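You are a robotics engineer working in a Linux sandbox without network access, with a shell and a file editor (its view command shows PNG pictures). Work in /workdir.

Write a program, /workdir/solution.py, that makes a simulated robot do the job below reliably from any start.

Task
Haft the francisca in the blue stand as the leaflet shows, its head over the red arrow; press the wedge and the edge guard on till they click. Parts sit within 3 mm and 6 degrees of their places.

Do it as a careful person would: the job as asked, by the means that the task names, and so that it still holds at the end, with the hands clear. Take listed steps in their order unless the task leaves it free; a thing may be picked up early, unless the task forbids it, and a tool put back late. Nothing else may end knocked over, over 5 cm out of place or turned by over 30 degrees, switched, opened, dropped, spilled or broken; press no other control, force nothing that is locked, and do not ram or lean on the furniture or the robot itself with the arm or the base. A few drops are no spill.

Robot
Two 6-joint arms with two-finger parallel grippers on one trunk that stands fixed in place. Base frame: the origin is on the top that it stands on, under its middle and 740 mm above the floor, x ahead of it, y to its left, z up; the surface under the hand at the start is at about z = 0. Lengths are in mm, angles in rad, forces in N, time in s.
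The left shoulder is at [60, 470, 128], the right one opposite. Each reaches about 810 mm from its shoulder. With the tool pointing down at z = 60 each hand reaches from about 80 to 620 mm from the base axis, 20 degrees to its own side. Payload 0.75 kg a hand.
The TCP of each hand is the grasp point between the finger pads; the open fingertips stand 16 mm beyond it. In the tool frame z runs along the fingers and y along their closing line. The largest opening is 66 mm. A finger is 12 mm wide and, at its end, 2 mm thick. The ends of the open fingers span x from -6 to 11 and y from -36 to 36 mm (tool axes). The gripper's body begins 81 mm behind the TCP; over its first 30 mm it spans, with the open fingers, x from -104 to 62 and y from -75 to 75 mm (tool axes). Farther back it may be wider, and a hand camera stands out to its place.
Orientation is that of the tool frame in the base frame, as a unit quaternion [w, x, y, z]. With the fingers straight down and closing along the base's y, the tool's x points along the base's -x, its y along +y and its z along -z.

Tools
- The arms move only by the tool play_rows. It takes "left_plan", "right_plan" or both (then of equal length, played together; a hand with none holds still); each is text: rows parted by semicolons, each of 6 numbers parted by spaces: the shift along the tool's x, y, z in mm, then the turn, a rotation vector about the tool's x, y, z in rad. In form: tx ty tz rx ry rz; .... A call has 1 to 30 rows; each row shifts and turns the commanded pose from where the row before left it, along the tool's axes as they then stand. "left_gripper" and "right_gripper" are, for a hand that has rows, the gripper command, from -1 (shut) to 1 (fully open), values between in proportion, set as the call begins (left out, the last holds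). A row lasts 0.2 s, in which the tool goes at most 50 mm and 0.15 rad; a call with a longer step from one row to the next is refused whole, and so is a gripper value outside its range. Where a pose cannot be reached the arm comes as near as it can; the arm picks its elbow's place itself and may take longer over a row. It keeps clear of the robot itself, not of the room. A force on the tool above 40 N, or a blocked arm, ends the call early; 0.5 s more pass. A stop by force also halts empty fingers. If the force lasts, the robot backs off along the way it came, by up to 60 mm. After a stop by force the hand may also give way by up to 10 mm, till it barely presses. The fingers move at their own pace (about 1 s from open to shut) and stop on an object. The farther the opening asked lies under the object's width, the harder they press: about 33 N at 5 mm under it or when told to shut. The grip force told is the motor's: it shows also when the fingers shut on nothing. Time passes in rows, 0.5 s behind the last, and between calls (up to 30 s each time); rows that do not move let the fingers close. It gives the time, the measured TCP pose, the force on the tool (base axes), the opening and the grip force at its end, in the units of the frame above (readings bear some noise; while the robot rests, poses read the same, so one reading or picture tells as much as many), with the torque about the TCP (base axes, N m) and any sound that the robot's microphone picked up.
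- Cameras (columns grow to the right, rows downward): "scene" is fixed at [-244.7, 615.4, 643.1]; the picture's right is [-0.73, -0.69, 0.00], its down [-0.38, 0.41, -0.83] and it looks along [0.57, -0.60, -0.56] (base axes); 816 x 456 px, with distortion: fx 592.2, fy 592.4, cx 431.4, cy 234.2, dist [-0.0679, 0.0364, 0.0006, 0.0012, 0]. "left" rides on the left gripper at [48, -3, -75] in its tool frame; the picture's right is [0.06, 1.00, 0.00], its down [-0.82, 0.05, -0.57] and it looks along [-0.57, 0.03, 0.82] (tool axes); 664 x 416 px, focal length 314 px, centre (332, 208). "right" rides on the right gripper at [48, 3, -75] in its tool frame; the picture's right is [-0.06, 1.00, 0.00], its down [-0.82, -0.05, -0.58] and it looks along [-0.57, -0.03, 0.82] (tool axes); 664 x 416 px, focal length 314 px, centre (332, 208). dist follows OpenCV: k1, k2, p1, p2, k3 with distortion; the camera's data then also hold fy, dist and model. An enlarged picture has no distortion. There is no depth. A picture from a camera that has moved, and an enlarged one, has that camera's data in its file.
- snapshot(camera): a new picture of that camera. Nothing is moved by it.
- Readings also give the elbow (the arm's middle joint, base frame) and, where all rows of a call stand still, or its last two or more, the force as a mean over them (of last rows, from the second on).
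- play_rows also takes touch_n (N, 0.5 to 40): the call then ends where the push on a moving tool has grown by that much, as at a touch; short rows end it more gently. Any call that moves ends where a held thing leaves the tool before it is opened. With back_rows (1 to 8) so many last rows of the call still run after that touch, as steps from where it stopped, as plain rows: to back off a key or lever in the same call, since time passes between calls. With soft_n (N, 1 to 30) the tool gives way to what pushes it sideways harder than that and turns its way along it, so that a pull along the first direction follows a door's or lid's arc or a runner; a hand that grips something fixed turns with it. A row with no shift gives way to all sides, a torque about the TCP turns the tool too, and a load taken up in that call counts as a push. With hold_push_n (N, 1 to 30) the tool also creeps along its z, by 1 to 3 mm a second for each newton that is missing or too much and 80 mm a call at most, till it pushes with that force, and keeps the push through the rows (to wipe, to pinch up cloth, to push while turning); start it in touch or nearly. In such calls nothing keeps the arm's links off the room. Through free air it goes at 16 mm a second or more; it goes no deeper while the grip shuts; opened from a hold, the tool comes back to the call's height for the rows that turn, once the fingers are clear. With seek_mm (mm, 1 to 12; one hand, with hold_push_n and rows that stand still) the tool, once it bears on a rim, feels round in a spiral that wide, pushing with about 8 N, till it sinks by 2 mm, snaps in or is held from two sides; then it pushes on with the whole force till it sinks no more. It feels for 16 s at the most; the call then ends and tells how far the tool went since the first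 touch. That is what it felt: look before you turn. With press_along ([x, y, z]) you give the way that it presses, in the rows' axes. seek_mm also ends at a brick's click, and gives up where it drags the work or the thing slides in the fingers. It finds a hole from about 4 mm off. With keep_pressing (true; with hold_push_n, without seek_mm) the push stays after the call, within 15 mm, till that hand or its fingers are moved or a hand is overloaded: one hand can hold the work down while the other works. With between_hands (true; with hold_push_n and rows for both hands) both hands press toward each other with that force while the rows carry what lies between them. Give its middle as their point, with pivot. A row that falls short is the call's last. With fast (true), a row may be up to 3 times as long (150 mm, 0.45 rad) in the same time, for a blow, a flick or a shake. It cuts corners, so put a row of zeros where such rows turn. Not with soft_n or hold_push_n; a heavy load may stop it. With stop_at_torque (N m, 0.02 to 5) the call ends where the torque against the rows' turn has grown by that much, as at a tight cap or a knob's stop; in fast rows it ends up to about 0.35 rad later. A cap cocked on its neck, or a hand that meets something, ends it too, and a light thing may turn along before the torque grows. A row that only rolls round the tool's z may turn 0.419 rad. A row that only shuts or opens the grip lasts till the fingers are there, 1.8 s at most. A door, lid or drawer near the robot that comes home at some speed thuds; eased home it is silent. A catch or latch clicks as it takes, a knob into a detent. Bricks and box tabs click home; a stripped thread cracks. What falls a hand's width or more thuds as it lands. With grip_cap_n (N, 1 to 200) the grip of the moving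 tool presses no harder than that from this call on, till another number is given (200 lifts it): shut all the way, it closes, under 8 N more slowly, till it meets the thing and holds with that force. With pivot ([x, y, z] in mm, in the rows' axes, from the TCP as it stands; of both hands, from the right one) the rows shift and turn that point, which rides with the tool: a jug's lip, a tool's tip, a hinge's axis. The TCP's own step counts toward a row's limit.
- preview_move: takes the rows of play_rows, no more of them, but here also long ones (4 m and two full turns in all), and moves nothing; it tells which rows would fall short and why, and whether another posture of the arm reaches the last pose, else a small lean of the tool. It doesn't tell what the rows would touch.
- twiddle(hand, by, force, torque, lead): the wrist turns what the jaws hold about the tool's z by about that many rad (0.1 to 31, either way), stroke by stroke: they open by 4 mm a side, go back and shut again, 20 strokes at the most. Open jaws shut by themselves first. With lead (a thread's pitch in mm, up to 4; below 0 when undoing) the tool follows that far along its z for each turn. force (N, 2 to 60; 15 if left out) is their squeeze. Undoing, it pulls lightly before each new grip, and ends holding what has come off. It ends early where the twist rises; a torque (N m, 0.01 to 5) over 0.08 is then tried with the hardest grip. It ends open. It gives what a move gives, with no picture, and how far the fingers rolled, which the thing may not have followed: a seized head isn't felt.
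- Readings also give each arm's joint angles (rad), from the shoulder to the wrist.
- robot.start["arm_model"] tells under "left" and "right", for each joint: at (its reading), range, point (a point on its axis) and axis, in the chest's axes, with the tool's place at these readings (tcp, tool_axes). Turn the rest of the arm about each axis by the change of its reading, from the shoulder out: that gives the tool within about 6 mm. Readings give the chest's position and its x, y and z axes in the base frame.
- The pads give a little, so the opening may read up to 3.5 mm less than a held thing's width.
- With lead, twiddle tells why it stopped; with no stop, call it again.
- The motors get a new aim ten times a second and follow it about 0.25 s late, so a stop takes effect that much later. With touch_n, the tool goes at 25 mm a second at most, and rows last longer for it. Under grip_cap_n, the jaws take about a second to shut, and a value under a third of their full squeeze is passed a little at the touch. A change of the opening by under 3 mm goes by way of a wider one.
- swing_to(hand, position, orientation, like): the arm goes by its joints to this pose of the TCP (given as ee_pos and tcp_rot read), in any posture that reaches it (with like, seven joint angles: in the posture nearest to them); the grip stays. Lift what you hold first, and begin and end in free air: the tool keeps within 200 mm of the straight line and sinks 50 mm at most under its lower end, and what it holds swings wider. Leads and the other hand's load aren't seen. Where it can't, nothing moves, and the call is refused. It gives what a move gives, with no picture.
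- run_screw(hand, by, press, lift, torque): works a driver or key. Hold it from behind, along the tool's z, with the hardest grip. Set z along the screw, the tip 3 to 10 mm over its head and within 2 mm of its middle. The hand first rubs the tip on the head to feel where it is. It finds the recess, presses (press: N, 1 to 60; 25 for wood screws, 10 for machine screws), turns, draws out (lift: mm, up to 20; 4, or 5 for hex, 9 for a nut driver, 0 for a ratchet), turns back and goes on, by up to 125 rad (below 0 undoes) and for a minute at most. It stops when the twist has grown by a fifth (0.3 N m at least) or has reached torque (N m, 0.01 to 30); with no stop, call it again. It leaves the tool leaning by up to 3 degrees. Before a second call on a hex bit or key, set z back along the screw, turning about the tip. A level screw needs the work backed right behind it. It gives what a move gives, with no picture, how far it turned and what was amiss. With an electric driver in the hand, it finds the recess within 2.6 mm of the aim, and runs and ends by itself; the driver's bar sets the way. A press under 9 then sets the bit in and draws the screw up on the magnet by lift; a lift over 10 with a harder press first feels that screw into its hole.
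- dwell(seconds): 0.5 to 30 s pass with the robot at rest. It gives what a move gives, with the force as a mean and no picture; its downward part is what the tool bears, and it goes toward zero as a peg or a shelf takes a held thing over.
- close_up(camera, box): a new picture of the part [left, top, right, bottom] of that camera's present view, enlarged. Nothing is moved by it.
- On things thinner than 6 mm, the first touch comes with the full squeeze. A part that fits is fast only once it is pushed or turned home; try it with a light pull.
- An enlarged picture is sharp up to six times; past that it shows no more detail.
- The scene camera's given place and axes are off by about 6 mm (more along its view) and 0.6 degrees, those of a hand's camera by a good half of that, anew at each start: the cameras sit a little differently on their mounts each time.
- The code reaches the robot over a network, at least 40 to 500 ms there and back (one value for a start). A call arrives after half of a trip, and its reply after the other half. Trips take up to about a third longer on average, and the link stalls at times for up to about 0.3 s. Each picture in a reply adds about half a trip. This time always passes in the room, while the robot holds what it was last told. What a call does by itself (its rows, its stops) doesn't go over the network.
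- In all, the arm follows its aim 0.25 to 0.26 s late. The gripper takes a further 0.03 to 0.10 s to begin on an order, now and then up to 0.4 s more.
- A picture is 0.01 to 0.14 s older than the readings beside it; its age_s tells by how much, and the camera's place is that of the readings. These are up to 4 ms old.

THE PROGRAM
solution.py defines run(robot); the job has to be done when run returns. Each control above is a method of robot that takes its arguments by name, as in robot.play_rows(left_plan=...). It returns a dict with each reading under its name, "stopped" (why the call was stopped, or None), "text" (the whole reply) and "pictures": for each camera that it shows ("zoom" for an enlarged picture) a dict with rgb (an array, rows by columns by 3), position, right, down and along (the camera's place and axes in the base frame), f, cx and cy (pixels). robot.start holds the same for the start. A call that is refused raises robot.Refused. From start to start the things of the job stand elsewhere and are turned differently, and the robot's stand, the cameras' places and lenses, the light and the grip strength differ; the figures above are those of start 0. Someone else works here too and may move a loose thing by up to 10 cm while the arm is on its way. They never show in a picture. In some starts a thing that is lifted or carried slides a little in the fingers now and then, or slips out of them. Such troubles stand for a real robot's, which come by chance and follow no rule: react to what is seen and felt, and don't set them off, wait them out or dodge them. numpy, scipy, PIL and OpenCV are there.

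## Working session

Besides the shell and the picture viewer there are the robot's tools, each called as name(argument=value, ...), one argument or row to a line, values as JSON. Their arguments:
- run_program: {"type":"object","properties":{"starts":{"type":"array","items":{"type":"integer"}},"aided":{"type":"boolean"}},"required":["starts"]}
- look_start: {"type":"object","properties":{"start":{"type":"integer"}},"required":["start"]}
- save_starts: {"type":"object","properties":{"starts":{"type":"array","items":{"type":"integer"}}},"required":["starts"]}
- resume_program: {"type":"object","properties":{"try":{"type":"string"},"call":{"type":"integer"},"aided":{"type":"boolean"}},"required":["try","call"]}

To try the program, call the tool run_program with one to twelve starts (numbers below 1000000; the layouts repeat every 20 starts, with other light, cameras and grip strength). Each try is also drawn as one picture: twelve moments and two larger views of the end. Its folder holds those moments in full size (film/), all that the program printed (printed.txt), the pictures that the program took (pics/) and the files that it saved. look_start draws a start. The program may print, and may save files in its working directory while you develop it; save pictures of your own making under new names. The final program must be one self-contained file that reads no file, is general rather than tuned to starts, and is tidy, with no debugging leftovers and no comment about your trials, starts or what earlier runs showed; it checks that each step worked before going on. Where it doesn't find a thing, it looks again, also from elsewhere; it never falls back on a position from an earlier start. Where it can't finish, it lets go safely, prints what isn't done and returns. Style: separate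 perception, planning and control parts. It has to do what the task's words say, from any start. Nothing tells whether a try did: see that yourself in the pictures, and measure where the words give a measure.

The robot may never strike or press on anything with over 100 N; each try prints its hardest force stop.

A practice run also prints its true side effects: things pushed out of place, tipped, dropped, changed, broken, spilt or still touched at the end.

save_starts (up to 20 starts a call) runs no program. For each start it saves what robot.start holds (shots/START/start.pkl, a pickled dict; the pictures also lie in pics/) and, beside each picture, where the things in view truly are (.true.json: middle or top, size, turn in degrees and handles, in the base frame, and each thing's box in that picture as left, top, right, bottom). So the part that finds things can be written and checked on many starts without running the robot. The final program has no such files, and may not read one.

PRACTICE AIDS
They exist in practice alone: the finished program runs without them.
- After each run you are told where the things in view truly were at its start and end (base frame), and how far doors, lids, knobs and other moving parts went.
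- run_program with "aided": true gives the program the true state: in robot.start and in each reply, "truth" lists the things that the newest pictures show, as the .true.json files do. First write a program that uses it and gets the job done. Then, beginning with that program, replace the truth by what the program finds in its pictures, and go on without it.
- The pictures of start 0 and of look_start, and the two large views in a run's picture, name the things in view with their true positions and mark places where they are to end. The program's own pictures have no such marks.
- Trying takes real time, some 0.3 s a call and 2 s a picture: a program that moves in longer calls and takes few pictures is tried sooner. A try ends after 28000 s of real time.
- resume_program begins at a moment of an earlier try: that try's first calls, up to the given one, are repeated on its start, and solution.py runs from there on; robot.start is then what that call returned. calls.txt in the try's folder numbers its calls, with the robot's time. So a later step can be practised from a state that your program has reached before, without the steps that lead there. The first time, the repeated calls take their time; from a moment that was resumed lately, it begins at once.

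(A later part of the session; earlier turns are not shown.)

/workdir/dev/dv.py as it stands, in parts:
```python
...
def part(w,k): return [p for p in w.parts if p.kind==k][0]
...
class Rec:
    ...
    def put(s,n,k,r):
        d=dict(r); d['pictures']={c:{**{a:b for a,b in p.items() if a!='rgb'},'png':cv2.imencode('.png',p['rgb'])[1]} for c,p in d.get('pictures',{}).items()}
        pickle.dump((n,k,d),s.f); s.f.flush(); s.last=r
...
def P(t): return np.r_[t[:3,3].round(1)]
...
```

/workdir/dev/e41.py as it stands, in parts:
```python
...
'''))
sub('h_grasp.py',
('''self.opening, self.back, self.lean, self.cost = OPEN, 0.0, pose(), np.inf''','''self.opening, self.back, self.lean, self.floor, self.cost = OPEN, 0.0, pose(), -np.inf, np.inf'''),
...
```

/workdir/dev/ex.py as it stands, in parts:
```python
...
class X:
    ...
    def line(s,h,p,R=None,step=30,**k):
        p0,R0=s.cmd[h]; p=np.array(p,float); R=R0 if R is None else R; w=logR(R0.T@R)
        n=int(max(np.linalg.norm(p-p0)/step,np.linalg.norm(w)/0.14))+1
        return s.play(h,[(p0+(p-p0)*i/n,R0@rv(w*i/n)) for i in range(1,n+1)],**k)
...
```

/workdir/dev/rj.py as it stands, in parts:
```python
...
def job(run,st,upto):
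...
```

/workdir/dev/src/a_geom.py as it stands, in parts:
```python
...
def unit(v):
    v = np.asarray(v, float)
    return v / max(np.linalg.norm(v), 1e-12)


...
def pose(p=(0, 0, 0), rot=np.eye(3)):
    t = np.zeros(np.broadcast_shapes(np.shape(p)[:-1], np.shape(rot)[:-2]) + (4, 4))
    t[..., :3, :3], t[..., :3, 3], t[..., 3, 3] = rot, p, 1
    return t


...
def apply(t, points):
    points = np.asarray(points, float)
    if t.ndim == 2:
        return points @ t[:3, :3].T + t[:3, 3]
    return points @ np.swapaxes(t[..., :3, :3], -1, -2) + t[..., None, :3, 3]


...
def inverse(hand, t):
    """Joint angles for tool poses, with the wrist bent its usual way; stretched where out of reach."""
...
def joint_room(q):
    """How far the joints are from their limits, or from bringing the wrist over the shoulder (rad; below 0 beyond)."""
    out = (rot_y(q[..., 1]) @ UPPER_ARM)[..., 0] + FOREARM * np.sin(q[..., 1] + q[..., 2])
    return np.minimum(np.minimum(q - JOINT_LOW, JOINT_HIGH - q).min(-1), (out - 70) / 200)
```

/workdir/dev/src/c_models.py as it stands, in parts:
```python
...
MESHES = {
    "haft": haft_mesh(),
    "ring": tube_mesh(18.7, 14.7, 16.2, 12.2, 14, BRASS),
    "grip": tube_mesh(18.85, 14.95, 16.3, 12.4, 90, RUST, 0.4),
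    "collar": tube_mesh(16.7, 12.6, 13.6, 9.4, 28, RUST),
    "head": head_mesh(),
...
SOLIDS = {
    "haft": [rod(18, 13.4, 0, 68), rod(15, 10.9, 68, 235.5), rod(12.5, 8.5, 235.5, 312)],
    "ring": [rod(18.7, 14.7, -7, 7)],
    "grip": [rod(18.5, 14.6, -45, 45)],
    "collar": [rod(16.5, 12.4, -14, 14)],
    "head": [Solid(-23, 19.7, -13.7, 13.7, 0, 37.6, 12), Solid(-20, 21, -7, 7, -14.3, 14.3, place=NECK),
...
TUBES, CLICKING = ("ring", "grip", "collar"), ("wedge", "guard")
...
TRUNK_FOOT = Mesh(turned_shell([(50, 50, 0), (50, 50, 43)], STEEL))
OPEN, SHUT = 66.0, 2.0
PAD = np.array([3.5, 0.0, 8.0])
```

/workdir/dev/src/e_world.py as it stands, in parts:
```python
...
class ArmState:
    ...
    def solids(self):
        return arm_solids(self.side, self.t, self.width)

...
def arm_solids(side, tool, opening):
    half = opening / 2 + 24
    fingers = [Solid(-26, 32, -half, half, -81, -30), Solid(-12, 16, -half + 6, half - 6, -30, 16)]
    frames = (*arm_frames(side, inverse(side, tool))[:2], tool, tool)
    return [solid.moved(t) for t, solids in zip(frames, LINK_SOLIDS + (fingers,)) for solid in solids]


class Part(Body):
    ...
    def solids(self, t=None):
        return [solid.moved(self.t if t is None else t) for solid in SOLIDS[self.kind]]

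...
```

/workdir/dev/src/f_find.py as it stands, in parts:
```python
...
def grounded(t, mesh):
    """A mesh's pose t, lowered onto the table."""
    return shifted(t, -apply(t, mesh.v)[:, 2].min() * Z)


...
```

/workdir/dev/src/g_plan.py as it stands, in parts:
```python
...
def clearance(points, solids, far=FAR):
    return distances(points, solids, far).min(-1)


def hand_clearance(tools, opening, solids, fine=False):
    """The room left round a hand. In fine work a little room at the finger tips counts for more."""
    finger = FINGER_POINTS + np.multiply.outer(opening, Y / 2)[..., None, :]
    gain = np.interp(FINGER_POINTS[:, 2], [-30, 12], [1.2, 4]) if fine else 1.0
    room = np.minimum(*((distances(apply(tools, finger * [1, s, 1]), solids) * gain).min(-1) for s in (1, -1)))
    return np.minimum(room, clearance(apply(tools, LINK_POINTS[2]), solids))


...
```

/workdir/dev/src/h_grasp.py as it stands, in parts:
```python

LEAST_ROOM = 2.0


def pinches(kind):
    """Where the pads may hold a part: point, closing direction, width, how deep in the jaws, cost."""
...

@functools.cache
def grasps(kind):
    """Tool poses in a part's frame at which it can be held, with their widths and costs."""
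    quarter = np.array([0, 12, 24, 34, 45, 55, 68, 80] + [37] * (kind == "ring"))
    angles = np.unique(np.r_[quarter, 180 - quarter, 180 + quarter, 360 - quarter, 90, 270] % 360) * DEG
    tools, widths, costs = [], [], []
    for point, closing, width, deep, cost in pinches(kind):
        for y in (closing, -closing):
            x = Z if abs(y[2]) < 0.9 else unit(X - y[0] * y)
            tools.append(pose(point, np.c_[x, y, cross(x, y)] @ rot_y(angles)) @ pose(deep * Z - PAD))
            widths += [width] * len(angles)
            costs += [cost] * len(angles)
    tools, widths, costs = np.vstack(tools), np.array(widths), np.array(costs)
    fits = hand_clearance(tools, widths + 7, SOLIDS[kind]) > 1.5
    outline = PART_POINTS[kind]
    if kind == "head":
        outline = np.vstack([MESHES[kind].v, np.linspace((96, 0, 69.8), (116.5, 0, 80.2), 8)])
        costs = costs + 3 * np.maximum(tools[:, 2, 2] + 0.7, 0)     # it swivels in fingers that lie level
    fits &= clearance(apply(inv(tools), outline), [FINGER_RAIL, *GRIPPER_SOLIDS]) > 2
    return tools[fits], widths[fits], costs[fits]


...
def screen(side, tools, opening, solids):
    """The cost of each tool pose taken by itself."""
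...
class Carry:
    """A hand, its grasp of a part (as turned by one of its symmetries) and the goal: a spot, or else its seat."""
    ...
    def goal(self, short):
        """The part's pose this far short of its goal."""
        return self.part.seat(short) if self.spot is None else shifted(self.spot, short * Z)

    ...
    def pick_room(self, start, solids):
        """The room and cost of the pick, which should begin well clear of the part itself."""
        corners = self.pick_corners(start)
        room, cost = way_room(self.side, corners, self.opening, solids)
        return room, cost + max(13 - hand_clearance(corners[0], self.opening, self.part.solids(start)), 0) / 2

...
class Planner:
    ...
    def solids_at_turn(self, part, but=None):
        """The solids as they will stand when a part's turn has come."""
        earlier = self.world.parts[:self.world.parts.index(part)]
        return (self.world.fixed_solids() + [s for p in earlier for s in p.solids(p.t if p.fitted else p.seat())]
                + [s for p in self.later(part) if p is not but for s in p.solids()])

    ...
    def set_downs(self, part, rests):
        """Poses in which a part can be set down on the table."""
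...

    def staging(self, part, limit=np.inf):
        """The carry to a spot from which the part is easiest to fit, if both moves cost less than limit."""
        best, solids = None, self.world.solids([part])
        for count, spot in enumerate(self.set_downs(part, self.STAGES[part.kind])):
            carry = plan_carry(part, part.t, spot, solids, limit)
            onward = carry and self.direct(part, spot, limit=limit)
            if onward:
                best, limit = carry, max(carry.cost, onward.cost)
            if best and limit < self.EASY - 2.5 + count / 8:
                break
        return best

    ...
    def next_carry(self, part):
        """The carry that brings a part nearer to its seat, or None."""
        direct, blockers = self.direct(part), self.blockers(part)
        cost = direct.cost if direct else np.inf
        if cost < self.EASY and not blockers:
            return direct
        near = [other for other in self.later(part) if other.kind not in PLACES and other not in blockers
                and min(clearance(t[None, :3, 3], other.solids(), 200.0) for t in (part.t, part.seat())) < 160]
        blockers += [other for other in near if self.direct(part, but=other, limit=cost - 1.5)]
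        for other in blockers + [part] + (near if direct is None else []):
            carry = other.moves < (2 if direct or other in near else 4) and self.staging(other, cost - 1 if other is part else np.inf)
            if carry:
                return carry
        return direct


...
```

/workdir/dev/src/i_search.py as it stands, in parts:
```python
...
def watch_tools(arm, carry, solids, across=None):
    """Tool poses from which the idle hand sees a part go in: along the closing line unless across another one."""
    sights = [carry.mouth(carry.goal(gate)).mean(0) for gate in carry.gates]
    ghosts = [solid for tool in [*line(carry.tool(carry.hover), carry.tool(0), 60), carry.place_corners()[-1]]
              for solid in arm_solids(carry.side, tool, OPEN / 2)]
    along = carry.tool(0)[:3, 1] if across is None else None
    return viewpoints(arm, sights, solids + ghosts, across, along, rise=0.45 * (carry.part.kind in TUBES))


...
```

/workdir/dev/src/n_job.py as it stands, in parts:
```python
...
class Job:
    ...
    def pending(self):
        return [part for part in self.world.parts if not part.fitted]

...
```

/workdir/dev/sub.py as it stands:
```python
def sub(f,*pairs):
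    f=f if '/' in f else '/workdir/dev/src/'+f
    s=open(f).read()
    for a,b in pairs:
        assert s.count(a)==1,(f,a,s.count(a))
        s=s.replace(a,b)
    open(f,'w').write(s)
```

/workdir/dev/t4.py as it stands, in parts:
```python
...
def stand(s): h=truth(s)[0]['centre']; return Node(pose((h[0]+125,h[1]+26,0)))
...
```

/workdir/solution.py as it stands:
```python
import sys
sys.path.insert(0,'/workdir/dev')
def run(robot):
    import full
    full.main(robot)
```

```bash
cd /workdir/dev; cat src/l_survey.py; sed -n 1,140p src/f_find.py
```

```text
class Survey:
    """Moves the cameras about till the fixtures and the missing parts are found."""

    def __init__(self, world, eyes, arms):
        self.world, self.eyes, self.arms = world, eyes, arms
        self.finder, self.coverage, self.calibrated, self.earlier = None, None, False, {}

    def find_fixtures(self):
        """Finds the stand and the leaflet with the scene camera, moving the arms out of its sight."""
        world, views = self.world, [self.eyes.view("scene").freeze(self.world.scene)]
        world.unknown = [UNSEEN_THINGS, UNSEEN_LEAFLET]
        for arm in self.arms.values():
            arm.anchor()
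            arm.go(raised_tool(arm.state), 30.0)
        for place in PARKS:
            for arm in self.arms.values():
                arm.park(place)
            views.append(self.eyes.view("scene").freeze(world.scene))
            if find_stand(world, views) and find_leaflet(world, views):
                world.scene.expect(world.scene.t, 1.5, 0.2)
                world.walls = [wall.moved(world.stand.t) for wall in WALLS]
                return
        raise Trouble("the stand or the leaflet is not to be seen")

    def explore(self):
        """Finds the fixtures, calibrates the hands on them, and finds the loose parts."""
        world = self.world
        self.find_fixtures()
        for part in world.parts:
            part.put(world.stand.t @ PLACES.get(part.kind, pose()), mm=[2, 2, 1], deg=4)
            part.known = part.examined = part.kind in PLACES
        self.begin(world.stand.t[:3, 3] - 30 * X, 600)
        for side, arm in self.arms.items():
            located = 0
            for tools in calibration_tools(arm.state, world.stand.t):
                with contextlib.suppress(Trouble):
                    located += self.look(side, tools[arm_clearance(side, inverse(side, tools), OPEN, arm.obstacles()) > 25])
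            if not located:
                raise Trouble("the %s hand's camera does not find the stand" % side)
        self.calibrated = True
        self.search()

    def overview(self):
        """A view of the scene camera with both arms out of the way."""
        for arm in self.arms.values():
            arm.park()
        return self.eyes.view("scene").freeze(self.world.scene)

    def remember(self, part):
        """Keeps a view from before a wooden part is first moved, since it would hardly show on wood if it fell."""
        if part.kind in ("haft", "wedge") and part.kind not in self.earlier:
            self.earlier[part.kind] = self.overview()

    def find_again(self, part):
        """Looks for a part that is not where it was thought to be, at first near there."""
        self.begin(part.t[:3, 3] * [1, 1, 0], 220)
        self.search()

    def begin(self, middle, radius):
        self.world.unknown = [UNSEEN_THINGS]
        self.finder, self.coverage = Finder(self.world, self.overview(), self.earlier), Coverage(self.world, middle, radius)

    def look(self, side, tools):
        """Takes a view from the first of the tool poses that can be reached, and enlarges what it brings up."""
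        make_room(self.arms, side)
        self.arms[side].travel(*tools[:4])
        view, finder = self.eyes.view(side), self.finder
        located = self.eyes.locate_hand(side, view)
        if located or self.arms[side].state.doubt < 0.8 * DEG:
            node = Node(view.t, 1.5, 0.4)
            finder.wide.append(view.freeze(node))
            self.coverage.mark(view, self.world.fixtures)
            for point, border in finder.wishes(view):
                close = [other for other in finder.close if other.inside(other.project(point)[0], 2.8 * border - 78)]
                if len(close) < 3 and all(other.chain != view.chain for other in close) and view.project(point)[1] < 520:
                    finder.close.append(self.eyes.zoom(side, point[None], border).freeze(node))
        return located

    def next_look(self, sighting):
        """A hand and its tool poses for a new view of a sighting, or else of the table where least is known."""
        found = []
        for side, arm in self.arms.items():
            solids = self.world.solids()
            if sighting:
                _, point, views = sighting
                tools = viewpoints(arm.state, [point], solids, point - views[-1].t[:3, 3], rise=0.45, ranges=(240, 300))
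                found.append((len(tools), side, tools))
            else:
                tools, gain = self.coverage.tools(arm.state, solids)
                found.append((gain, side, tools))
        return max(found, key=first)[1:]

    def search(self):
        world, missing, visited = self.world, self.finder.missing(), []
        for count in range(24):
            left = self.finder.solve()
            if not self.finder.missing():
                break
            if count in (6, 15):
                self.coverage = Coverage(world, world.stand.t[:3, 3], 900)
            left = [s for s in left if sum(np.linalg.norm(s[1] - point) < 30 for point in visited) < 2 and count % 3 < 2]
            visited += [point for _, point, _ in left[:1]]
            with contextlib.suppress(Trouble):
                self.look(*self.next_look(left[0] if left else None))
        else:
            raise Trouble("cannot find the " + " and the ".join(part.kind for part in self.finder.missing()))
        for part in missing:
            lay_flat(world, part)
        world.unknown, self.finder = [], None


# ======================================================================================
# Perception: finding the things
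# ======================================================================================

def frame(x0, x1, y0, y1, z, nx, ny):
    return np.vstack([spread(x0, x1, y0, y1, z, nx, 2), spread(x0, x1, y0, y1, z, 2, ny)])


STAND_MARKS = [(BLUE, 2, spread(-38, 38, -85, 30, 8, 3, 6)), (RED, 1, spread(0, 0, -88, -52, 8, 1, 4)),
               (WOOD, 1, frame(-62, 62, -127, 72, 0, 4, 6)),
               (WOOD, -1, frame(-60, 70, 150, 330, 10, 4, 5)), (WOOD, 0.5, frame(-84, 94, 126, 354, 0, 4, 5)),
               (WOOD, -1, frame(-80, 70, -395, -225, 10, 4, 5)), (WOOD, 0.5, frame(-104, 94, -419, -201, 0, 4, 5))]
LEAFLET_MARKS = [(PAPER, 1, apply(PANEL, frame(-198, 198, 14, 280, 0, 10, 7)[:, [0, 2, 1]])),
                 (PAPER, -1, apply(PANEL, frame(-226, 226, -16, 309, 0, 10, 7)[:, [0, 2, 1]]))]
HALF_CIRCLE = rot_z(np.linspace(-90, 90, 9) * DEG)[:, :, 0]
FOOT_MARKS = [(WOOD, -1, np.vstack([HALF_CIRCLE[1:-1] * 48 + z * Z for z in (8, 22, 36)])),
              (WOOD, 1, np.vstack([HALF_CIRCLE * 56, spread(0, 0, -56, 56, 25, 1, 2)]))]


def best_place(views, marks, xs, ys, yaws):
    """The place on the table at which marks of given paints agree best with the views, and how well (to 1)."""
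    places, layers, found = np.array(list(itertools.product(xs, ys, [0.0]))), [], []
    for view in views:
        clear = ~covered(view, view.blockers, 6)
        layers += [(view, (np.float32(view.paints[paint]) * 2 - 1) * clear * weight, clear * abs(weight), points)
                   for paint, weight, points in marks]
    for yaw in yaws:
        score = sum(view.sample(layer, places[:, None] + points @ rot_z(yaw).T).mean(1) for view, layer, _, points in layers)
        found.append((score.max(), pose(places[score.argmax()], rot_z(yaw))))
    score, t = max(found, key=first)
    return score / (0.3 + sum(view.sample(clear, apply(t, points)).mean() for view, _, clear, points in layers)), t


def set_on_table(node, t, mm, deg):
    node.t = t
    node.expect(t, [mm, mm, 0.1], [0.02, 0.02, deg])


def without(view, body):
    other = copy.copy(view)
    other.blockers = [blocker for blocker in view.blockers if blocker.mesh is not body.mesh]
    return other


def aim_by_foot(camera, views):
    """Turns the scene camera so that the trunk's foot shows where it stands, going by its colour or by its edges."""
    camera.t, view, found = camera.prior, views[-1], []
    eye = camera.t[:3, 3]
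    score, t = best_place(views, FOOT_MARKS, range(-60, 61, 3), range(-60, 61, 3), [np.arctan2(eye[1], eye[0])])
    shift, _, _ = best_shift(view, [Body(TRUNK_FOOT)], 30, shrink=1.0)
    for ray, favour in ((t[:3, 3] * (score > 0.3) - eye, 0.12), (view.rays(view.project(np.zeros(3))[0] + shift), 0)):
        camera.t = turned(camera.prior, log_rot(turn_onto(ray, -eye)), eye)
        found.append((Fit(views, [Body(TRUNK_FOOT)], [camera], (8, 5, 3)).support() + favour, camera.t))
    camera.t = max(found, key=first)[1]


def find_stand(world, views):
    """Finds the stand with its boards in views of the scene camera."""
    bare, camera = [without(view, world.trunk) for view in views], world.scene
    aim_by_foot(camera, bare)
    score, t = best_place(views, STAND_MARKS, range(120, 560, 9), range(-250, 260, 9), np.arange(-40, 41, 2.5) * DEG)
    set_on_table(world.stand, t, 20, 3)
    Fit(views, world.fixtures, [world.stand], (12, 6))
    fit = Fit(bare, [*world.fixtures, Body(TRUNK_FOOT)], [world.stand, camera], (8, 5, 3))
    return score > 0.3 and fit.support() > 0.35


def find_leaflet(world, views):
    yaws = np.arange(-150, -29, 5) * DEG
    score, t = best_place(views, LEAFLET_MARKS, range(250, 700, 12), range(-500, 510, 12), yaws)
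    if score > 0.3:
        world.leaflet = Body(LEAFLET, Node(t))
        set_on_table(world.leaflet.chain[0], t, 20, 4)
        Fit(views, [world.leaflet], world.leaflet.chain, (20, 10, 5))
    return score > 0.3


UPRIGHT, LYING, ON_END = np.eye(3), rot_x(np.pi / 2), rot_y(np.pi / 2)
RESTS = {"haft": [LYING], "ring": [UPRIGHT, LYING], "grip": [UPRIGHT, LYING], "collar": [UPRIGHT, LYING],
         "head": [LYING, LYING.T, UPRIGHT, LYING @ LYING], "wedge": [LYING, ON_END], "guard": [UPRIGHT, LYING, ON_END]}


def shift_grid(reach, spacing, heights):
    steps = np.arange(-reach, reach + 0.1, spacing)
    return np.array(list(itertools.product(steps, steps, heights)), float)


def lay(mesh, patches, rot, middle, shifts):
    """The best of the shifted places for a mesh that is turned so and rests near the table, with its score."""
    t = pose(middle - rot @ mesh.middle, rot)
    lowest = apply(t, mesh.v)[:, 2].min()
    t[2, 3] += np.clip(lowest, 0, 24) - lowest
    score = sum(patch.sums(patch.evidence, mesh, t, shifts) for patch in patches)
    score -= 1e6 * (np.clip(lowest, 0, 24) + shifts[:, 2] < -2.5)
    return score.max(), shifted(t, shifts[score.argmax()])


def best_lie(kind, patches, point):
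    """The pose in which a part's silhouettes fit the patches best: as it would rest, or tilted from there."""
    mesh, near = MESHES[kind], shift_grid(6, 1.5, (-4, -2, 0, 2, 4))
    wide = shift_grid(3 * int(8 + mesh.radius / 15), 3, (0, 4, 9, 15))
    yaws = np.arange(0, 360 if kind in PLACES else 180, 15) * DEG
    found = []
    for rest in RESTS[kind]:
        _, t = max((lay(mesh, patches, rot_z(yaw) @ rest, point * [1, 1, -9], wide) for yaw in yaws), key=first)
        best = lay(mesh, patches, t[:3, :3], apply(t, mesh.middle), near)
        for axes, angles, share in (([Z], (8, 4), 1.0), ([X, Y, Z], (20, 10, 5), 0.95)):
            for angle in angles:
                for _ in range(4):
                    t = best[1]
                    tried = max((lay(mesh, patches, exp_rot(sign * axis * angle * DEG) @ t[:3, :3],
                                     apply(t, mesh.middle), near) for axis in axes for sign in (1, -1)), key=first)
                    if tried[0] <= best[0] + 1:
                        break
                    best = tried
            found.append((best[0] - (1 - share) * abs(best[0]), best[1]))
    return max(found, key=first)


class Tracer:
    """The edges of a view that the known things do not account for: they show a part that is coloured like its ground."""

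    def __init__(self, view, world):
        maps, triangles = edge_maps(view, 2) - 0.3, view.triangles(world.bodies())
        known = np.zeros(maps.shape, np.uint8)
        for body in filter(view.may_show, world.fixtures):
            points, normals, _, _ = edge_points(view, body, triangles, 2000)
            u, v = (view.pixels(points) // 2).astype(int).T
            known[(direction_bins(normals) + [[-1], [0], [1]]) % 8, v, u] = 1
        free = cv2.resize(np.uint8(~covered(view, world.known_parts() + view.blockers, 2)), maps.shape[:0:-1])
        maps *= [free * (1 - cv2.dilate(layer, np.ones((5, 5)))) for layer in known]
        self.view, self.maps = view, np.pad(maps, ((0, 0), (1, 1), (1, 1)))

    def scores(self, mesh, t, moves):
        """How well these edges bear out a mesh at a pose after each of some small moves."""
        view, last = self.view, np.array(self.maps.shape[:0:-1]) - 1
        points, normals, _, _ = edge_points(view, Body(mesh, Node(t)), np.zeros((0, 3, 3)), 50)
        pixels = view.pixels(apply(inv(view.t) @ moves @ view.t, points))
```

```bash
cd /workdir/dev; python3 - <<'E'
from sub import sub
sub('i_search.py',("""              for solid in arm_solids(carry.side, tool, OPEN / 2)]
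""","""              for solid in arm_solids(carry.side, tool, OPEN / 2)]
    ghosts += [solid for t in line(carry.goal(carry.hover), carry.goal(0), 60) for solid in carry.part.solids(t)]
"""))
E
cat dv.py | head -30
cat > t108.py <<'E'
"""how often a dropped part next to an obstacle cannot be picked"""
from rj import *
import re,time
run=sys.argv[1]; kinds=sys.argv[2].split(','); N=int(sys.argv[3]); mode=sys.argv[4] if len(sys.argv)>4 else 'near'
j=job(run,1,0); w=j.world; w.keep_outs=TIGHT_KEEP_OUTS; w.unknown=[]
def pickable(p,S):
    tools,widths,costs=grasps(p.kind); T=p.t@tools; opts=[]
    for side in HANDS:
        ok=np.nonzero((T[:,2,2]<-0.1)&(joint_room(inverse(side,T))>0))[0]
        if not len(ok): continue
        c=costs[ok]+screen(side,T[ok],widths[ok]+10,S)
        opts+=[(x,side,i) for x,i in zip(c,ok) if x<np.inf]
    for x,side,i in sorted(opts)[:40]:
        c=Carry(p,None,side,pose(),tools[i],widths[i]); c.back=28.; c.opening=widths[i]+11
        if c.pick_room(p.t,S)[1]<np.inf: return x,widths[i]
    return None
for kind in kinds:
    rng=np.random.default_rng(1); p=[q for q in w.parts if q.kind==kind][0]; S=j.planner.solids_at_turn(p); S2=[s for s in S if s is not TABLE and s not in w.keep_outs and s not in w.walls]; t0=p.t
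    for k,rest in enumerate(RESTS[kind]):
        bad=[];n=0;ws=collections.Counter()
        while n<N:
            xy=np.r_[w.stand.t[:2,3]+rng.normal(size=2)*[130,200],0]
            t=grounded(pose(xy,rot_z(rng.uniform(0,6.3))@rest),p.mesh); pts=apply(t,PART_POINTS[kind])
            c=clearance(pts,S2)
            if c<0 or (mode=='near' and c>4) or xy[0]<20 or apply(inv(w.leaflet.t),xy)[1]>-90 and abs(apply(inv(w.leaflet.t),xy)[0])<260 or xy[0]>w.stand.t[0,3]+330: continue
            n+=1; p.put(t); r=pickable(p,S)
            if not r: 
                s=min(S2,key=lambda s:clearance(pts,[s])); bad.append((P(t).round().astype(int).tolist()[:2],S2.index(s)))
            else: ws[round(r[1])]+=1
        print(kind,'rest',k,'bad',len(bad),'of',N,dict(ws),bad,flush=True)
    p.put(t0)
print([(i,P(s.t).round().astype(int).tolist()) for i,s in enumerate(S2)][:30]) if mode=='x' else 0
E
time python3 t108.py 049_start227 ring,collar,grip 30 & python3 t108.py 049_start227 wedge,guard,haft,head 30; wait
```

```text
"""dev helpers"""
from lib import *
import lib,time
KIND={'haft':'haft','ring':'ring','grip':'grip','collar':'collar','head':'head','wedge':'wedge','guard':'guard'}
def part(w,k): return [p for p in w.parts if p.kind==k][0]
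def from_truth(w,T):
    h=[t for t in T if 'haft' in t['name']][0]['centre']; w.stand.t=pose(np.array(h)+[120,26,-25]); w.walls=[x.moved(w.stand.t) for x in WALLS]
    for k in PLACES: part(w,k).put(w.stand.t@PLACES[k],mm=2,deg=4)
    rings=[w.parts[1],w.parts[3]]
    for t in T:
        k=t['name'].split()[-1]
        if k=='leaflet': w.leaflet=Body(LEAFLET,Node(pose(t['centre'][:2]+[0],rot_z(t['yaw']*DEG))))
        elif k not in PLACES:
            p=rings.pop(0) if k=='ring' else part(w,k); p.put(pose(t['centre'],rot_z(t['yaw']*DEG)@rot_x(t['tilt']*DEG)),mm=2,deg=4)
class Rec:
    """records calls for replay"""
    def __init__(s,robot):
        s.r=robot; s.start=robot.start; s.Refused=robot.Refused; s.f=open('log.pkl','wb'); s.n=0; s.put('start',{},robot.start)
    def put(s,n,k,r):
        d=dict(r); d['pictures']={c:{**{a:b for a,b in p.items() if a!='rgb'},'png':cv2.imencode('.png',p['rgb'])[1]} for c,p in d.get('pictures',{}).items()}
        pickle.dump((n,k,d),s.f); s.f.flush(); s.last=r
    def __getattr__(s,n):
        def f(**k):
            r=getattr(s.r,n)(**k); s.n+=1; s.put(n,k,r); return r
        return f
def readlog(path):
    f=open(path,'rb'); L=[]
    while True:
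        try: n,k,d=pickle.load(f)
        except EOFError: return LTraceback (most recent call last):
  File "/workdir/dev/t108.py", line 25, in <module>
    if c<0 or (mode=='near' and c>4) or xy[0]<20 or apply(inv(w.leaflet.t),xy)[1]>-90 and abs(apply(inv(w.leaflet.t),xy)[0])<260 or xy[0]>w.stand.t[0,3]+330: continue
                                                              ^^^^^^^^^^^
AttributeError: 'NoneType' object has no attribute 't'
Traceback (most recent call last):
  File "/workdir/dev/t108.py", line 25, in <module>
    if c<0 or (mode=='near' and c>4) or xy[0]<20 or apply(inv(w.leaflet.t),xy)[1]>-90 and abs(apply(inv(w.leaflet.t),xy)[0])<260 or xy[0]>w.stand.t[0,3]+330: continue
                                                              ^^^^^^^^^^^
AttributeError: 'NoneType' object has no attribute 't'

real	0m0.926s
user	0m0.773s
sys	0m0.106s
```

```bash
cd /workdir/dev; sed -i 's/j=job(run,1,0)/j=job(run,2,0)/' t108.py
time python3 t108.py 049_start227 ring,collar,grip 30 & python3 t108.py 049_start227 wedge,guard,haft,head 30; wait
```

```text
wedge rest 0 bad 9 of 30 {20: 21} [([176, 79], 18), ([150, 19], 24), ([36, -132], 25), ([266, 355], 18), ([58, -50], 24), ([134, -93], 24), ([248, 74], 12), ([115, 108], 26), ([129, -151], 24)]
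wedge rest 1 bad 6 of 30 {6: 24} [([133, 110], 26), ([298, -213], 20), ([263, -168], 38), ([119, -337], 20), ([132, 160], 18), ([200, -158], 38)]
guard rest 0 bad 8 of 30 {15: 22} [([50, 352], 3), ([61, -378], 6), ([112, 376], 3), ([173, -506], 6), ([41, -353], 6), ([167, 537], 3), ([57, 44], 0), ([22, 360], 3)]
guard rest 1 bad 3 of 30 {28: 27} [([56, -588], 6), ([85, 88], 26), ([83, 585], 3)]
guard rest 2 bad 0 of 30 {15: 30} []
ring rest 0 bad 9 of 30 {29: 4, 37: 10, 30: 4, 36: 2, 34: 1} [([93, 553], 3), ([50, 352], 3), ([147, 414], 3), ([27, -377], 6), ([183, -446], 6), ([83, -382], 6), ([61, -378], 6), ([112, 376], 3), ([70, 377], 3)]
ring rest 1 bad 12 of 30 {37: 18} [([282, -52], 12), ([167, 537], 3), ([300, -224], 20), ([225, 97], 18), ([238, 56], 12), ([104, -353], 20), ([278, 62], 9), ([242, 102], 18), ([22, 66], 0), ([314, -319], 20), ([292, -32], 9), ([126, 296], 18)]
haft rest 0 bad 0 of 30 {30: 30} []
head rest 0 bad 3 of 30 {26: 27} [([198, 402], 3), ([39, 334], 18), ([435, -107], 10)]
head rest 1 bad 3 of 30 {26: 27} [([56, -588], 6), ([116, 316], 3), ([212, -194], 35)]
head rest 2 bad 0 of 30 {12: 30} []
head rest 3 bad 0 of 30 {12: 28, 11: 2} []
collar rest 0 bad 8 of 30 {33: 12, 25: 3, 26: 6, 32: 1} [([93, 553], 3), ([147, 414], 3), ([27, -377], 6), ([83, -382], 6), ([61, -378], 6), ([112, 376], 3), ([70, 377], 3), ([155, -512], 6)]
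collar rest 1 bad 7 of 30 {33: 23} [([175, 52], 12), ([300, -224], 20), ([238, 56], 12), ([278, -132], 12), ([278, -101], 12), ([292, -32], 9), ([278, 83], 9)]
grip rest 0 bad 7 of 30 {30: 19, 37: 4} [([93, 553], 3), ([147, 414], 3), ([27, -377], 6), ([83, -382], 6), ([61, -378], 6), ([112, 376], 3), ([70, 377], 3)]
grip rest 1 bad 0 of 30 {38: 30} []
real	1m24.450s
user	1m28.026s
sys	0m3.201s
```

```bash
cd /workdir/dev; python3 t107.py 2>&1 | grep -E "err pct|\['" | cut -c1-150
```

```text
haft 61 err pct [1.2 1.9 2.5 2.9] troubles 11
    28 033_47 3.2 24.4 [0.  0.3 0.6] ['the haft does not lie in the fingers as it should ']
    30 041_91 0.8 28.3 [0.6 1.4 0.1] ['the haft catches on its way in call 176']
    30 041_95 4.7 26.6 [ 1.5 -1.8  1.7] ['the haft does not lie in the fingers as it should ']
    30 044_131 3.1 27.6 [ 5.1 -6.2  1.2] ['the haft does not lie in the fingers as it should ']
    30 044_135 2.2 28.5 [ 0.   0.7 -0.5] ['the haft does not lie in the fingers as it should ']
    30 047_153 1.1 27.8 [1.  0.2 0.4] ['the haft does not go home call 174']
    22 047_153 0.0 20.6 [1.3 0.1 0.9] ['the haft does not lie in the fingers as it should ']
    30 047_153 3.9 28.1 [-1.1 -0.1 -0.4] ['the left arm finds no clear way call 330']
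    30 049_209 2.6 25.5 [-0.2  0.1  0.5] ['the haft does not lie in the fingers as it should ']
    30 049_234 0.8 28.8 [-0.8  1.3  0.8] ['the haft does not lie in the fingers as it should ']
    30 049_234 3.4 28.0 [ 1.  -0.4  0.2] ['the haft does not lie in the fingers as it should ']
ring 117 err pct [1.2 1.6 2.1 2.4] troubles 10
    29 032_46 3.0 29.1 [ 0.3 -0.1  0.1] ['row 10 (left hand): the held thing left the tool; ']
    34 045_143 3.2 31.1 [-0.4 -0.6  0.9] ['row 10 (right hand): the held thing left the tool;']
    37 045_143 2.6 36.5 [ 0.1 -1.2  0.1] ['the ring does not lie in the fingers as it should ']
    37 045_155 4.4 35.2 [-0.5 -0.5 -0.1] ['the ring cannot be made out in the fingers call 84']
    34 045_159 3.0 31.3 [-0.2  0.4  0.7] ['row 11 (right hand): the held thing left the tool;']
    37 049_209 3.7 35.1 [-2.   9.8 -2.2] ['the ring has slipped out of the fingers call 321']
    32 049_209 2.5 28.3 [-4.6  0.1  1.9] ['row 8 (left hand): the held thing left the tool; t']
    30 049_227 3.0 28.7 [-1.4 -0.2 -0.5] ['row 24 (right hand): the held thing left the tool;']
    37 049_227 4.0 35.0 [-0.4  1.6 -0.2] ['row 10 (right hand): the held thing left the tool;']
    30 049_232 2.9 28.7 [-0.5 -0.1 -0.2] ['row 10 (left hand): the held thing left the tool; ']
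grip 61 err pct [1.3 1.7 1.8 2.3] troubles 3
    36 033_56 1.3 33.8 [-0.1  0.5  0.8] ['the grip catches on its way in call 305']
    37 047_146 8.3 35.5 [1.1 2.8 0.7] ['the grip does not lie in the fingers as it should ']
    37 049_236 5.0 35.5 [ 0.5 -0.5  1.5] ['the grip does not lie in the fingers as it should ']
collar 59 err pct [1.  1.7 2.  2.6] troubles 1
    26 036_48 1.2 23.7 [ 0.3 -0.1 -0.1] ['the collar has slipped out of the fingers call 291']
head 50 err pct [1.2 1.5 1.9 4.7] troubles 9
    12 043_112 1.3 15.8 [-2.5 -2.1 -3.9] ['the head cannot be made out in the fingers call 47']
    12 043_119 1.3 14.3 [ 0.1  1.2 -6.9] ['row 20 (right hand): the held thing left the tool;']
    11 044_119 2.8 12.6 [-0.1  0.7  0.3] ['row 17 (right hand): the held thing left the tool;']
    11 044_119 6.3 12.5 [ 0.1 -0.1 -0.4] ['row 18 (right hand): the held thing left the tool;']
    11 044_119 7.7 12.6 [-0.3  0.4  0.1] ['row 19 (right hand): the held thing left the tool;']
    11 044_135 4.1 13.7 [-0.6 -0.8  0.6] ['the head does not lie in the fingers as it should ']
    12 045_154 0.8 15.2 [-0.5  1.1  0.3] ['the head is not to be seen in its place call 291']
    12 047_140 0.4 13.9 [ 0.1 -1.9  1.3] ['row 7 (right hand): the held thing left the tool; ']
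    12 047_141 1.1 14.9 [ 0.9  0.3 -0.6] ['row 8 (right hand): the held thing left the tool; ']
wedge 41 err pct [1.1 1.9 2.5 3.4] troubles 1
    6 036_42 1.6 4.5 [-0.3 -0.3  1.9] ['the wedge does not lie in the fingers as it should']
guard 60 err pct [1.2 1.8 2.7 3.4] troubles 2
    15 033_53 0.0 13.7 [-0.3  0.5 -1.7] ['row 30 (right hand): the held thing left the tool;']
    28 045_159 4.0 27.2 [0.2 1.  0.3] ['row 8 (right hand): the held thing left the tool; ']
```

```bash
cd /workdir/dev; python3 - <<'E'
from sub import sub
sub('h_grasp.py',("""@functools.cache
def grasps(kind):""","""def corner_pinches(kind):
    \"\"\"Pinches that get a tube out of a corner: by its rim, with one finger inside, or by its two ends.\"\"\"
    a, b, h = MESHES[kind].high - [1.5, 1.5, 0]
    rims = [((a * x, b * y, z), unit([b * x, a * y, 0]), RIM, 0, 6.0)
            for x, y, _ in rot_z(np.arange(12) * 30 * DEG)[:, :, 0] for z in (h - 2, 2 - h)]
    return (rims + [((0, 0, 0), Z, 2 * h, 1 - b, 5.0)] * (2 * h < OPEN)) * (kind in TUBES)


@functools.cache
def grasps(kind):"""),
("LEAST_ROOM = 2.0\n","LEAST_ROOM, RIM = 2.0, 4.5\n"),
("in pinches(kind):\n        for y in","in pinches(kind) + corner_pinches(kind):\n        for y in"),
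("""    fits = hand_clearance(tools, widths + 7, SOLIDS[kind]) > 1.5
""","""    endwise = tools[:, 2, 2] * np.sign(tools[:, 2, 3]) < -0.9
    fits = np.where(widths == RIM, endwise, hand_clearance(tools, widths + 7, SOLIDS[kind]) > 1.5)
"""),
("""    def staging(self, part, limit=np.inf):""","""    def staging(self, part, rests, limit):"""),
("self.set_downs(part, self.STAGES[part.kind])):","self.set_downs(part, rests[part.kind])):"),
("""        for other in blockers + [part] + (near if direct is None else []):
            carry = other.moves < (2 if direct or other in near else 4) and self.staging(other, cost - 1 if other is part else np.inf)
""","""        moves = [(other, self.STAGES, np.inf) for other in blockers] + [(part, self.STAGES, cost - 1)]
        moves += [(other, RESTS, np.inf) for other in blockers + [part] + near if direct is None]
        for other, rests, limit in moves:
            carry = other.moves < (2 if direct or other in near else 4) and self.staging(other, rests, limit)
"""))
sub('c_models.py',("OPEN, SHUT = 66.0, 2.0","OPEN, SHUT = 66.0, 1.0"))
E
grep -n "staging(" *.py | head; python3 t108.py 049_start227 ring,collar 30 &
cat > t109.py <<'E'
from rj import *
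import re
for run in sys.argv[1:]:
    txt=open(glob.glob(f'/workdir/runs/{run}*')[0]+'/dev.txt').read()
    st=int(re.findall(r'STATE (\d+)',txt)[-1])
    j=job(run,st,0); w=j.world; p=j.pending()[0]; p.known=True
    t=time.time(); c=j.next_carry(); print(run,c.part.kind,c.side,c.width,c.cost,c.opening,c.back,P(c.spot),c.spot[:3,2].round(2),time.time()-t)
E
python3 t109.py 049_start209 049_start227; wait
```

```text
good_048.py:2114:    def staging(self, part, limit=np.inf):
good_048.py:2156:            carry = other.moves < (2 if direct or other in near else 4) and self.staging(other, cost - 1 if other is part else np.inf)
t102.py:10:    s=pl.staging(p); print('staging',s and (s.cost,s.side,P(s.spot)),time.time()-t0)
t50.py:9:    t0=time.time(); c=pl.staging(g); print(' stage',c and (c.side,c.cost,P(c.spot)),round(time.time()-t0,1))Traceback (most recent call last):
  File "/workdir/dev/t108.py", line 26, in <module>
    n+=1; p.put(t); r=pickable(p,S)
                      ~~~~~~~~^^^^^
  File "/workdir/dev/t108.py", line 7, in pickable
    tools,widths,costs=grasps(p.kind); T=p.t@tools; opts=[]
                       ~~~~~~^^^^^^^^
  File "/workdir/dev/src/h_grasp.py", line 44, in grasps
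    for point, closing, width, deep, cost in pinches(kind) + corner_pinches(kind):
                                                             ~~~~~~~~~~~~~~^^^^^^
  File "/workdir/dev/src/h_grasp.py", line 35, in corner_pinches
    return (rims + [((0, 0, 0), Z, 2 * h, 1 - b, 5.0)] * (2 * h < OPEN)) * (kind in TUBES)
                   ~~~~~~~~~~~~~~~~~~~~~~~~~~~~~~~~~~~~^~~~~~~~~~~~~~~~
TypeError: can't multiply sequence by non-int of type 'numpy.bool'
Traceback (most recent call last):
  File "/workdir/dev/t109.py", line 7, in <module>
    t=time.time(); c=j.next_carry(); print(run,c.part.kind,c.side,c.width,c.cost,c.opening,c.back,P(c.spot),c.spot[:3,2].round(2),time.time()-t)
                     ~~~~~~~~~~~~^^
  File "/workdir/dev/src/n_job.py", line 45, in next_carry
    carry = self.planner.next_carry(part)
  File "/workdir/dev/src/h_grasp.py", line 290, in next_carry
    direct, blockers = self.direct(part), self.blockers(part)
                       ~~~~~~~~~~~^^^^^^
  File "/workdir/dev/src/h_grasp.py", line 224, in direct
    return plan_carry(part, part.t if start is None else start, None, self.solids_at_turn(part, but), limit)
  File "/workdir/dev/src/h_grasp.py", line 182, in plan_carry
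    (tools, widths, costs), options, blank = grasps(part.kind), [], Carry(part, spot)
                                             ~~~~~~^^^^^^^^^^^
  File "/workdir/dev/src/h_grasp.py", line 44, in grasps
    for point, closing, width, deep, cost in pinches(kind) + corner_pinches(kind):
                                                             ~~~~~~~~~~~~~~^^^^^^
  File "/workdir/dev/src/h_grasp.py", line 35, in corner_pinches
    return (rims + [((0, 0, 0), Z, 2 * h, 1 - b, 5.0)] * (2 * h < OPEN)) * (kind in TUBES)
                   ~~~~~~~~~~~~~~~~~~~~~~~~~~~~~~~~~~~~^~~~~~~~~~~~~~~~
TypeError: can't multiply sequence by non-int of type 'numpy.bool'
```

```bash
cd /workdir/dev; python3 - <<'E'
from sub import sub
sub('h_grasp.py',("""    return (rims + [((0, 0, 0), Z, 2 * h, 1 - b, 5.0)] * (2 * h < OPEN)) * (kind in TUBES)
""","""    return rims * (kind in TUBES) + [((0, 0, 0), Z, 2 * h, 1 - b, 5.0)] * (kind in ("ring", "collar"))
"""))
E
python3 t108.py 049_start227 ring,collar 30 &
python3 t109.py 049_start209 049_start227; wait
```

```text
ring rest 0 bad 7 of 30 {29: 4, 37: 10, 4: 3, 30: 4, 36: 1, 34: 1} [([93, 553], 3), ([147, 414], 3), ([27, -377], 6), ([83, -382], 6), ([61, -378], 6), ([112, 376], 3), ([70, 377], 3)]
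ring rest 1 bad 3 of 30 {37: 16, 14: 11} [([167, 537], 3), ([278, 62], 9), ([292, -32], 9)]
collar rest 0 bad 8 of 30 {33: 12, 25: 3, 26: 6, 32: 1} [([93, 553], 3), ([147, 414], 3), ([27, -377], 6), ([83, -382], 6), ([61, -378], 6), ([112, 376], 3), ([70, 377], 3), ([155, -512], 6)]
049_start209 ring left 14.0 5.31726313430987 36.0 50.0 [  60.  -140.    14.7] [ 1. -0.  0.] 23.212770223617554
049_start227 ring left 4.5 7.4789015485868235 26.5 50.0 [ 40. 140.   7.] [0. 0. 1.] 33.405681848526
collar rest 1 bad 1 of 30 {28: 8, 33: 21} [([292, -32], 9)]
```

```bash
cd /workdir/dev; cat full.py; cat mk.sh; tail -12 ../runs/049_start227/dev.txt | cut -c1-200; tail -12 ../runs/049_start209/dev.txt | cut -c1-200
```

```text
"""dev runner: the real job with logging"""
from dv import *
import lib,traceback
LOG=None; N=[0]; T0=time.time(); LIMIT=2700
def log(*a): print(*a,file=LOG,flush=True)
def wrap(cls,name,before=None,after=None):
    f=getattr(cls,name)
    def g(self,*a,**k):
        ctx=before(self,*a,**k) if before else None
        r=f(self,*a,**k)
        if after: after(self,r,ctx,*a,**k)
        return r
    setattr(cls,name,g)
def pic(name,views,bodies,w):
    ims=[overlay(v,bodies,w.known_parts()+w.fixtures,count=200) for v in views]; N[0]+=1
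    ims=[cv2.resize(i,(664,416),interpolation=cv2.INTER_AREA) for i in ims]
    if len(ims)>2: ims=[np.vstack([a,b]) for a,b in zip(ims[:2],ims[2:]+[0*ims[0]])]
    cv2.imwrite('o%03d_%s.jpg'%(N[0],name),np.hstack(ims)[:,:,::-1]); return N[0]
def ms(c): a,b,t=c.miss(); return 'short %.1f off %.1f turn %.1f'%(a,b,t/DEG)
TR={}
def tr(r,p):
    """estimate less truth"""
    c=apply(p.t,p.mesh.middle); T=[t for t in r.last.get('truth',[]) if p.kind==t['name'].split()[-1]]
    if not T: return ''
    t=min(T,key=lambda t:np.linalg.norm(c-t['centre'])); y=np.arctan2(p.t[1,0],p.t[0,0])/DEG; tilt=angle_between(p.t[:3,2],Z*np.sign(p.t[2,2]))/DEG
    return 'E%s y%.0f t%.0f/%s'%((c-t['centre']).round(1),(y-t['yaw']+90)%180-90,tilt,t['tilt'])
def instrument(r):
    def m_after(e,f,ctx,views,bodies,nodes):
        if not nodes: return
        k=pic(bodies[0].kind,views,bodies+e.world.fixtures,e.world)
        log('   fit',k,*['%s %s %s'%(b.kind,np.array([f.support(b,v) for v in views]),tr(r,b)) for b,t in zip(bodies,ctx[0]) if not b.fitted or b is bodies[0].base],'L %.2f'%likeness(f,bodies[0],e.world.bodies()),'arm',*['%.1f/%.1f'%(distance(t,a.t)[0],distance(t,a.t)[1]/DEG) for a,t in zip(e.world.arms.values(),ctx[1]) if a.node in f.free])
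    wrap(Eyes,'measure',lambda e,v,b,n:([x.t for x in b],[a.t for a in e.world.arms.values()]),m_after)
    bl0=lib.blind_line
    def bl(fit,views,part,bases,point,way):
        x=bl0(fit,views,part,bases,point,way); log('   blind',x,[(round(fit.found(v,[part],point,120)),round(fit.found(v,bases,point,70))) for v in views]); return x
    lib.blind_line=bl
    wrap(Eyes,'locate_hand',lambda e,s,v:e.world.arms[s].t,lambda e,x,c,s,v:log('  locate',s,x,G(c,e.world.arms[s].t)))
    wrap(Finder,'identify',None,lambda f,x,c,paint,pt,v:log('  identify',paint,pt.round(),len(v),x))
    wrap(Survey,'search',None,lambda s,x,c:log(' found',*['\n    %s %s %s'%(p.kind,P(p.t),tr(r,p)) for p in s.world.parts if not p.fitted and p.kind not in PLACES],'stand',P(s.world.stand.t),'call',r.n))
    wrap(Arm,'travel',lambda a,*g:r.n,lambda a,x,c,*g:log('  travel',a.side,P(a.state.t).round(),'err %.1f'%min(distance(t,a.state.t)[0] for t in g),'call',r.n))
    def h_before(h):
        c=h.carry; log('CARRY',h.part.kind,h.side,'cost %.1f'%c.cost,'spot',None if c.spot is None else P(c.spot),'w %.0f open %.0f back %.0f'%(c.width,c.opening,c.back),'grasp',P(c.grasp),'call',r.n,'t',r.last.get('clock'))
    wrap(Handler,'run',h_before)
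    wrap(Handler,'take',lambda h:h.part.t@h.carry.grasp,lambda h,x,c:log('  take',G(c,h.arm.state.t),'width',h.arm.state.width))
    def ch(h,x,c,v): log('   hold',pic('hold',v,[h.part],h.world) if len(v)==1 else '',round(likeness(Fit(v,[h.part],[],(1.2,),h.world.bodies()),h.part,h.world.bodies()),2),G(c,h.part.t),h.arm.state.width,tr(r,h.part))
    wrap(Handler,'check_hold',lambda h,v:h.part.t,ch)
    wrap(Handler,'measure',None,lambda h,x,c,g:log('  measure gate',g,ms(h.carry),'lean %.0f'%(distance(pose(),h.carry.lean)[1]/DEG)))
    wrap(Handler,'advance',None,lambda h,x,c,e,s:log('  advance',e,x,ms(h.carry),h.arm.state.force))
    wrap(Handler,'work_loose',lambda h,s:ms(h.carry),lambda h,x,c,s:log('  LOOSE',c,'->',x,ms(h.carry)))
    wrap(Handler,'press',lambda h,*a:r.n,lambda h,x,c,*a:log('  press',r.n-c,ms(h.carry),h.arm.state.force,h.world.sounds))
    wrap(Handler,'inspect',None,lambda h,x,c:log('  inspect',x,ms(h.carry),'twists',np.array([p.twist()/DEG for p in h.world.fitted_parts()+[h.part]]).round(1)))
    wrap(Handler,'align',lambda h,g:r.n,lambda h,x,c,g:log('  aligned',r.n-c,ms(h.carry)))
    def adv(j):
        j.k=getattr(j,'k',0)+1
        if time.time()-T0>LIMIT: raise KeyboardInterrupt
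        pickle.dump((j.k,r.n,j.world,j.eyes.samples,j.prepared,{h:(a.joints,a.aim,a.aim_known) for h,a in j.arms.items()},r.start['pictures'] if 0 else {c:{**p,'rgb':np.zeros_like(p['rgb'])} for c,p in r.start['pictures'].items()}),open('state%02d.pkl'%j.k,'wb')); log('STATE',j.k,'call',r.n)
    wrap(Job,'advance',adv)
    def att(j,action):
        def f():
            try: action()
            except Trouble: raise
            except Exception: log(traceback.format_exc()); print('EXC'); raise
        return att0(j,f)
    att0=Job.attempt; Job.attempt=att
    tinit=Trouble.__init__
    def ti(self,*a): log('  !! TROUBLE',*a,'call',r.n); Exception.__init__(self,*a)
    Trouble.__init__=ti
def forced_drops(r):
    lay=layout_of(r.start['truth']) if r.start.get('truth') else -1; plan=json.load(open('/workdir/dev/drop.json')) if os.path.exists('/workdir/dev/drop.json') else {}
    todo=list(plan.get(str(lay),[])); log('cwd',os.getcwd(),'layout',lay,'drops',todo); travel=Arm.travel
    def tv(a,*goals):
        held=a.state.held
        hit=[d for d in todo if held and d[0]==held.kind]
        if not hit: return travel(a,*goals)
        todo.remove(hit[0]); q=a.route(goals[0]); n=int(len(q)*hit[0][1])
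        if n>1: a.follow(forward(a.side,q[1:n+1]),22.)
        log('  FORCED DROP',held.kind,P(held.t)); a.grip(a.state.width+14); a.robot.dwell(seconds=0.5); a.grip(0)
        raise Trouble('the %s was let fall'%held.kind)
    Arm.travel=tv
def forced_misses(r):
    lay=layout_of(r.start['truth']) if r.start.get('truth') else -1; plan=json.load(open('/workdir/dev/miss.json')) if os.path.exists('/workdir/dev/miss.json') else {}
    todo=list(plan.get(str(lay),[])); align=Handler.align
    def al(h,gate):
        align(h,gate); p=h.part
        hit=[d for d in todo if d[0]==p.kind]
        if not hit: return
        todo.remove(hit[0]); t=shifted(p.t,-np.array(hit[0][1],float)); p.node.t=inv(h.arm.state.t)@t; h.carry.grasp=inv(p.node.t)
        log('  FORCED MISS',hit[0]); h.arm.go(h.carry.tool(gate+7),5.0)
    Handler.align=al
def main(robot):
    global LOG,T0
    T0=time.time()
    os.system('cp -r /workdir/dev/src src'); LOG=open('dev.txt','w'); r=Rec(robot); instrument(r); forced_drops(r); forced_misses(r); t0=time.time(); c0=time.process_time()
    resume=open('/workdir/dev/resume.txt').read().strip() if os.path.exists('/workdir/dev/resume.txt') else ''
    try:
        if resume:
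            k,n,w,samples,prep,arms,lens=pickle.load(open(resume,'rb')); r.n=n; r.start=dict(r.start,pictures=lens)
            w.keep_outs=WIDE_KEEP_OUTS; w.walls=[x.moved(w.stand.t) for x in WALLS]; j=Job.__new__(Job); j.k=k-1; j.world=w; j.eyes=Eyes(r,w); j.eyes.samples=samples; j.arms={h:Arm(r,w,h) for h in HANDS}; j.prepared=prep
            for h,a in j.arms.items(): a.joints,a.aim,a.aim_known=arms[h]
            j.survey=Survey(w,j.eyes,j.arms); j.survey.calibrated=True; j.troubles=collections.Counter(); j.planner=Planner(w)
            lib.Job=lambda robot:j
        lib.run(r)
    except BaseException: traceback.print_exc(file=sys.stdout)
    print('calls',r.n,'real',round(time.time()-t0),'cpu',round(time.process_time()-c0))
#!/bin/bash
cat > /workdir/solution.py <<EOT
import sys
sys.path.insert(0,'/workdir/dev')
def run(robot):
    import $1
    $1.main(robot)
EOT
  !! TROUBLE no hand can take the ring from where it lies call 295
STATE 14 call 295
  travel left [425. 403. 349.] err 2.6 call 296
  travel left [346. 127. 201.] err 4.4 call 298
  locate left True [-0.7 -0.4  0.4  0.1  0.1  0. ]
  identify 6 [274.  98.   6.] 2 True
 found 
    ring [281.2  98.9   7. ] E[ 0.2 -2.1  0. ] y-1 t0/180 
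    collar [ 343.3 -158.6   13.1] E[ 2.3 -2.6 -0.9] y1 t1/0 
    guard [ 202.2 -210.8   13.4] E[-1.8 -3.8 -0.5] y0 t0/0 stand [214.  -21.7   0. ] call 300
  !! TROUBLE no hand can take the ring from where it lies call 300
  travel left [423. 404. 349.] err 2.2 call 301
  travel left [423. 405. 349.] err 2.2 call 413
  travel left [321. 350. 301.] err 1.3 call 415
  locate left True [-0.9 -1.   0.6  0.2 -0.  -0.1]
  travel left [402. 111. 152.] err 1.7 call 418
  locate left True [ 0.3  0.4 -0.3 -0.2 -0.1 -0.1]
  identify 6 [406. 176.  11.] 2 True
 found 
    ring [405.9 172.   16.2] E[-0.1  1.   0.2] y-0 t90/90 
    collar [ 41.8 140.6  13.4] E[ 0.8  1.6 -0.6] y1 t0/0 
    guard [ 159.5 -334.7    5.4] E[  3.5   6.4 -15.6] y0 t86/11 stand [265.4  31.4   0. ] call 420
  !! TROUBLE no hand can take the ring from where it lies call 420
  travel left [425. 404. 351.] err 1.8 call 421
```

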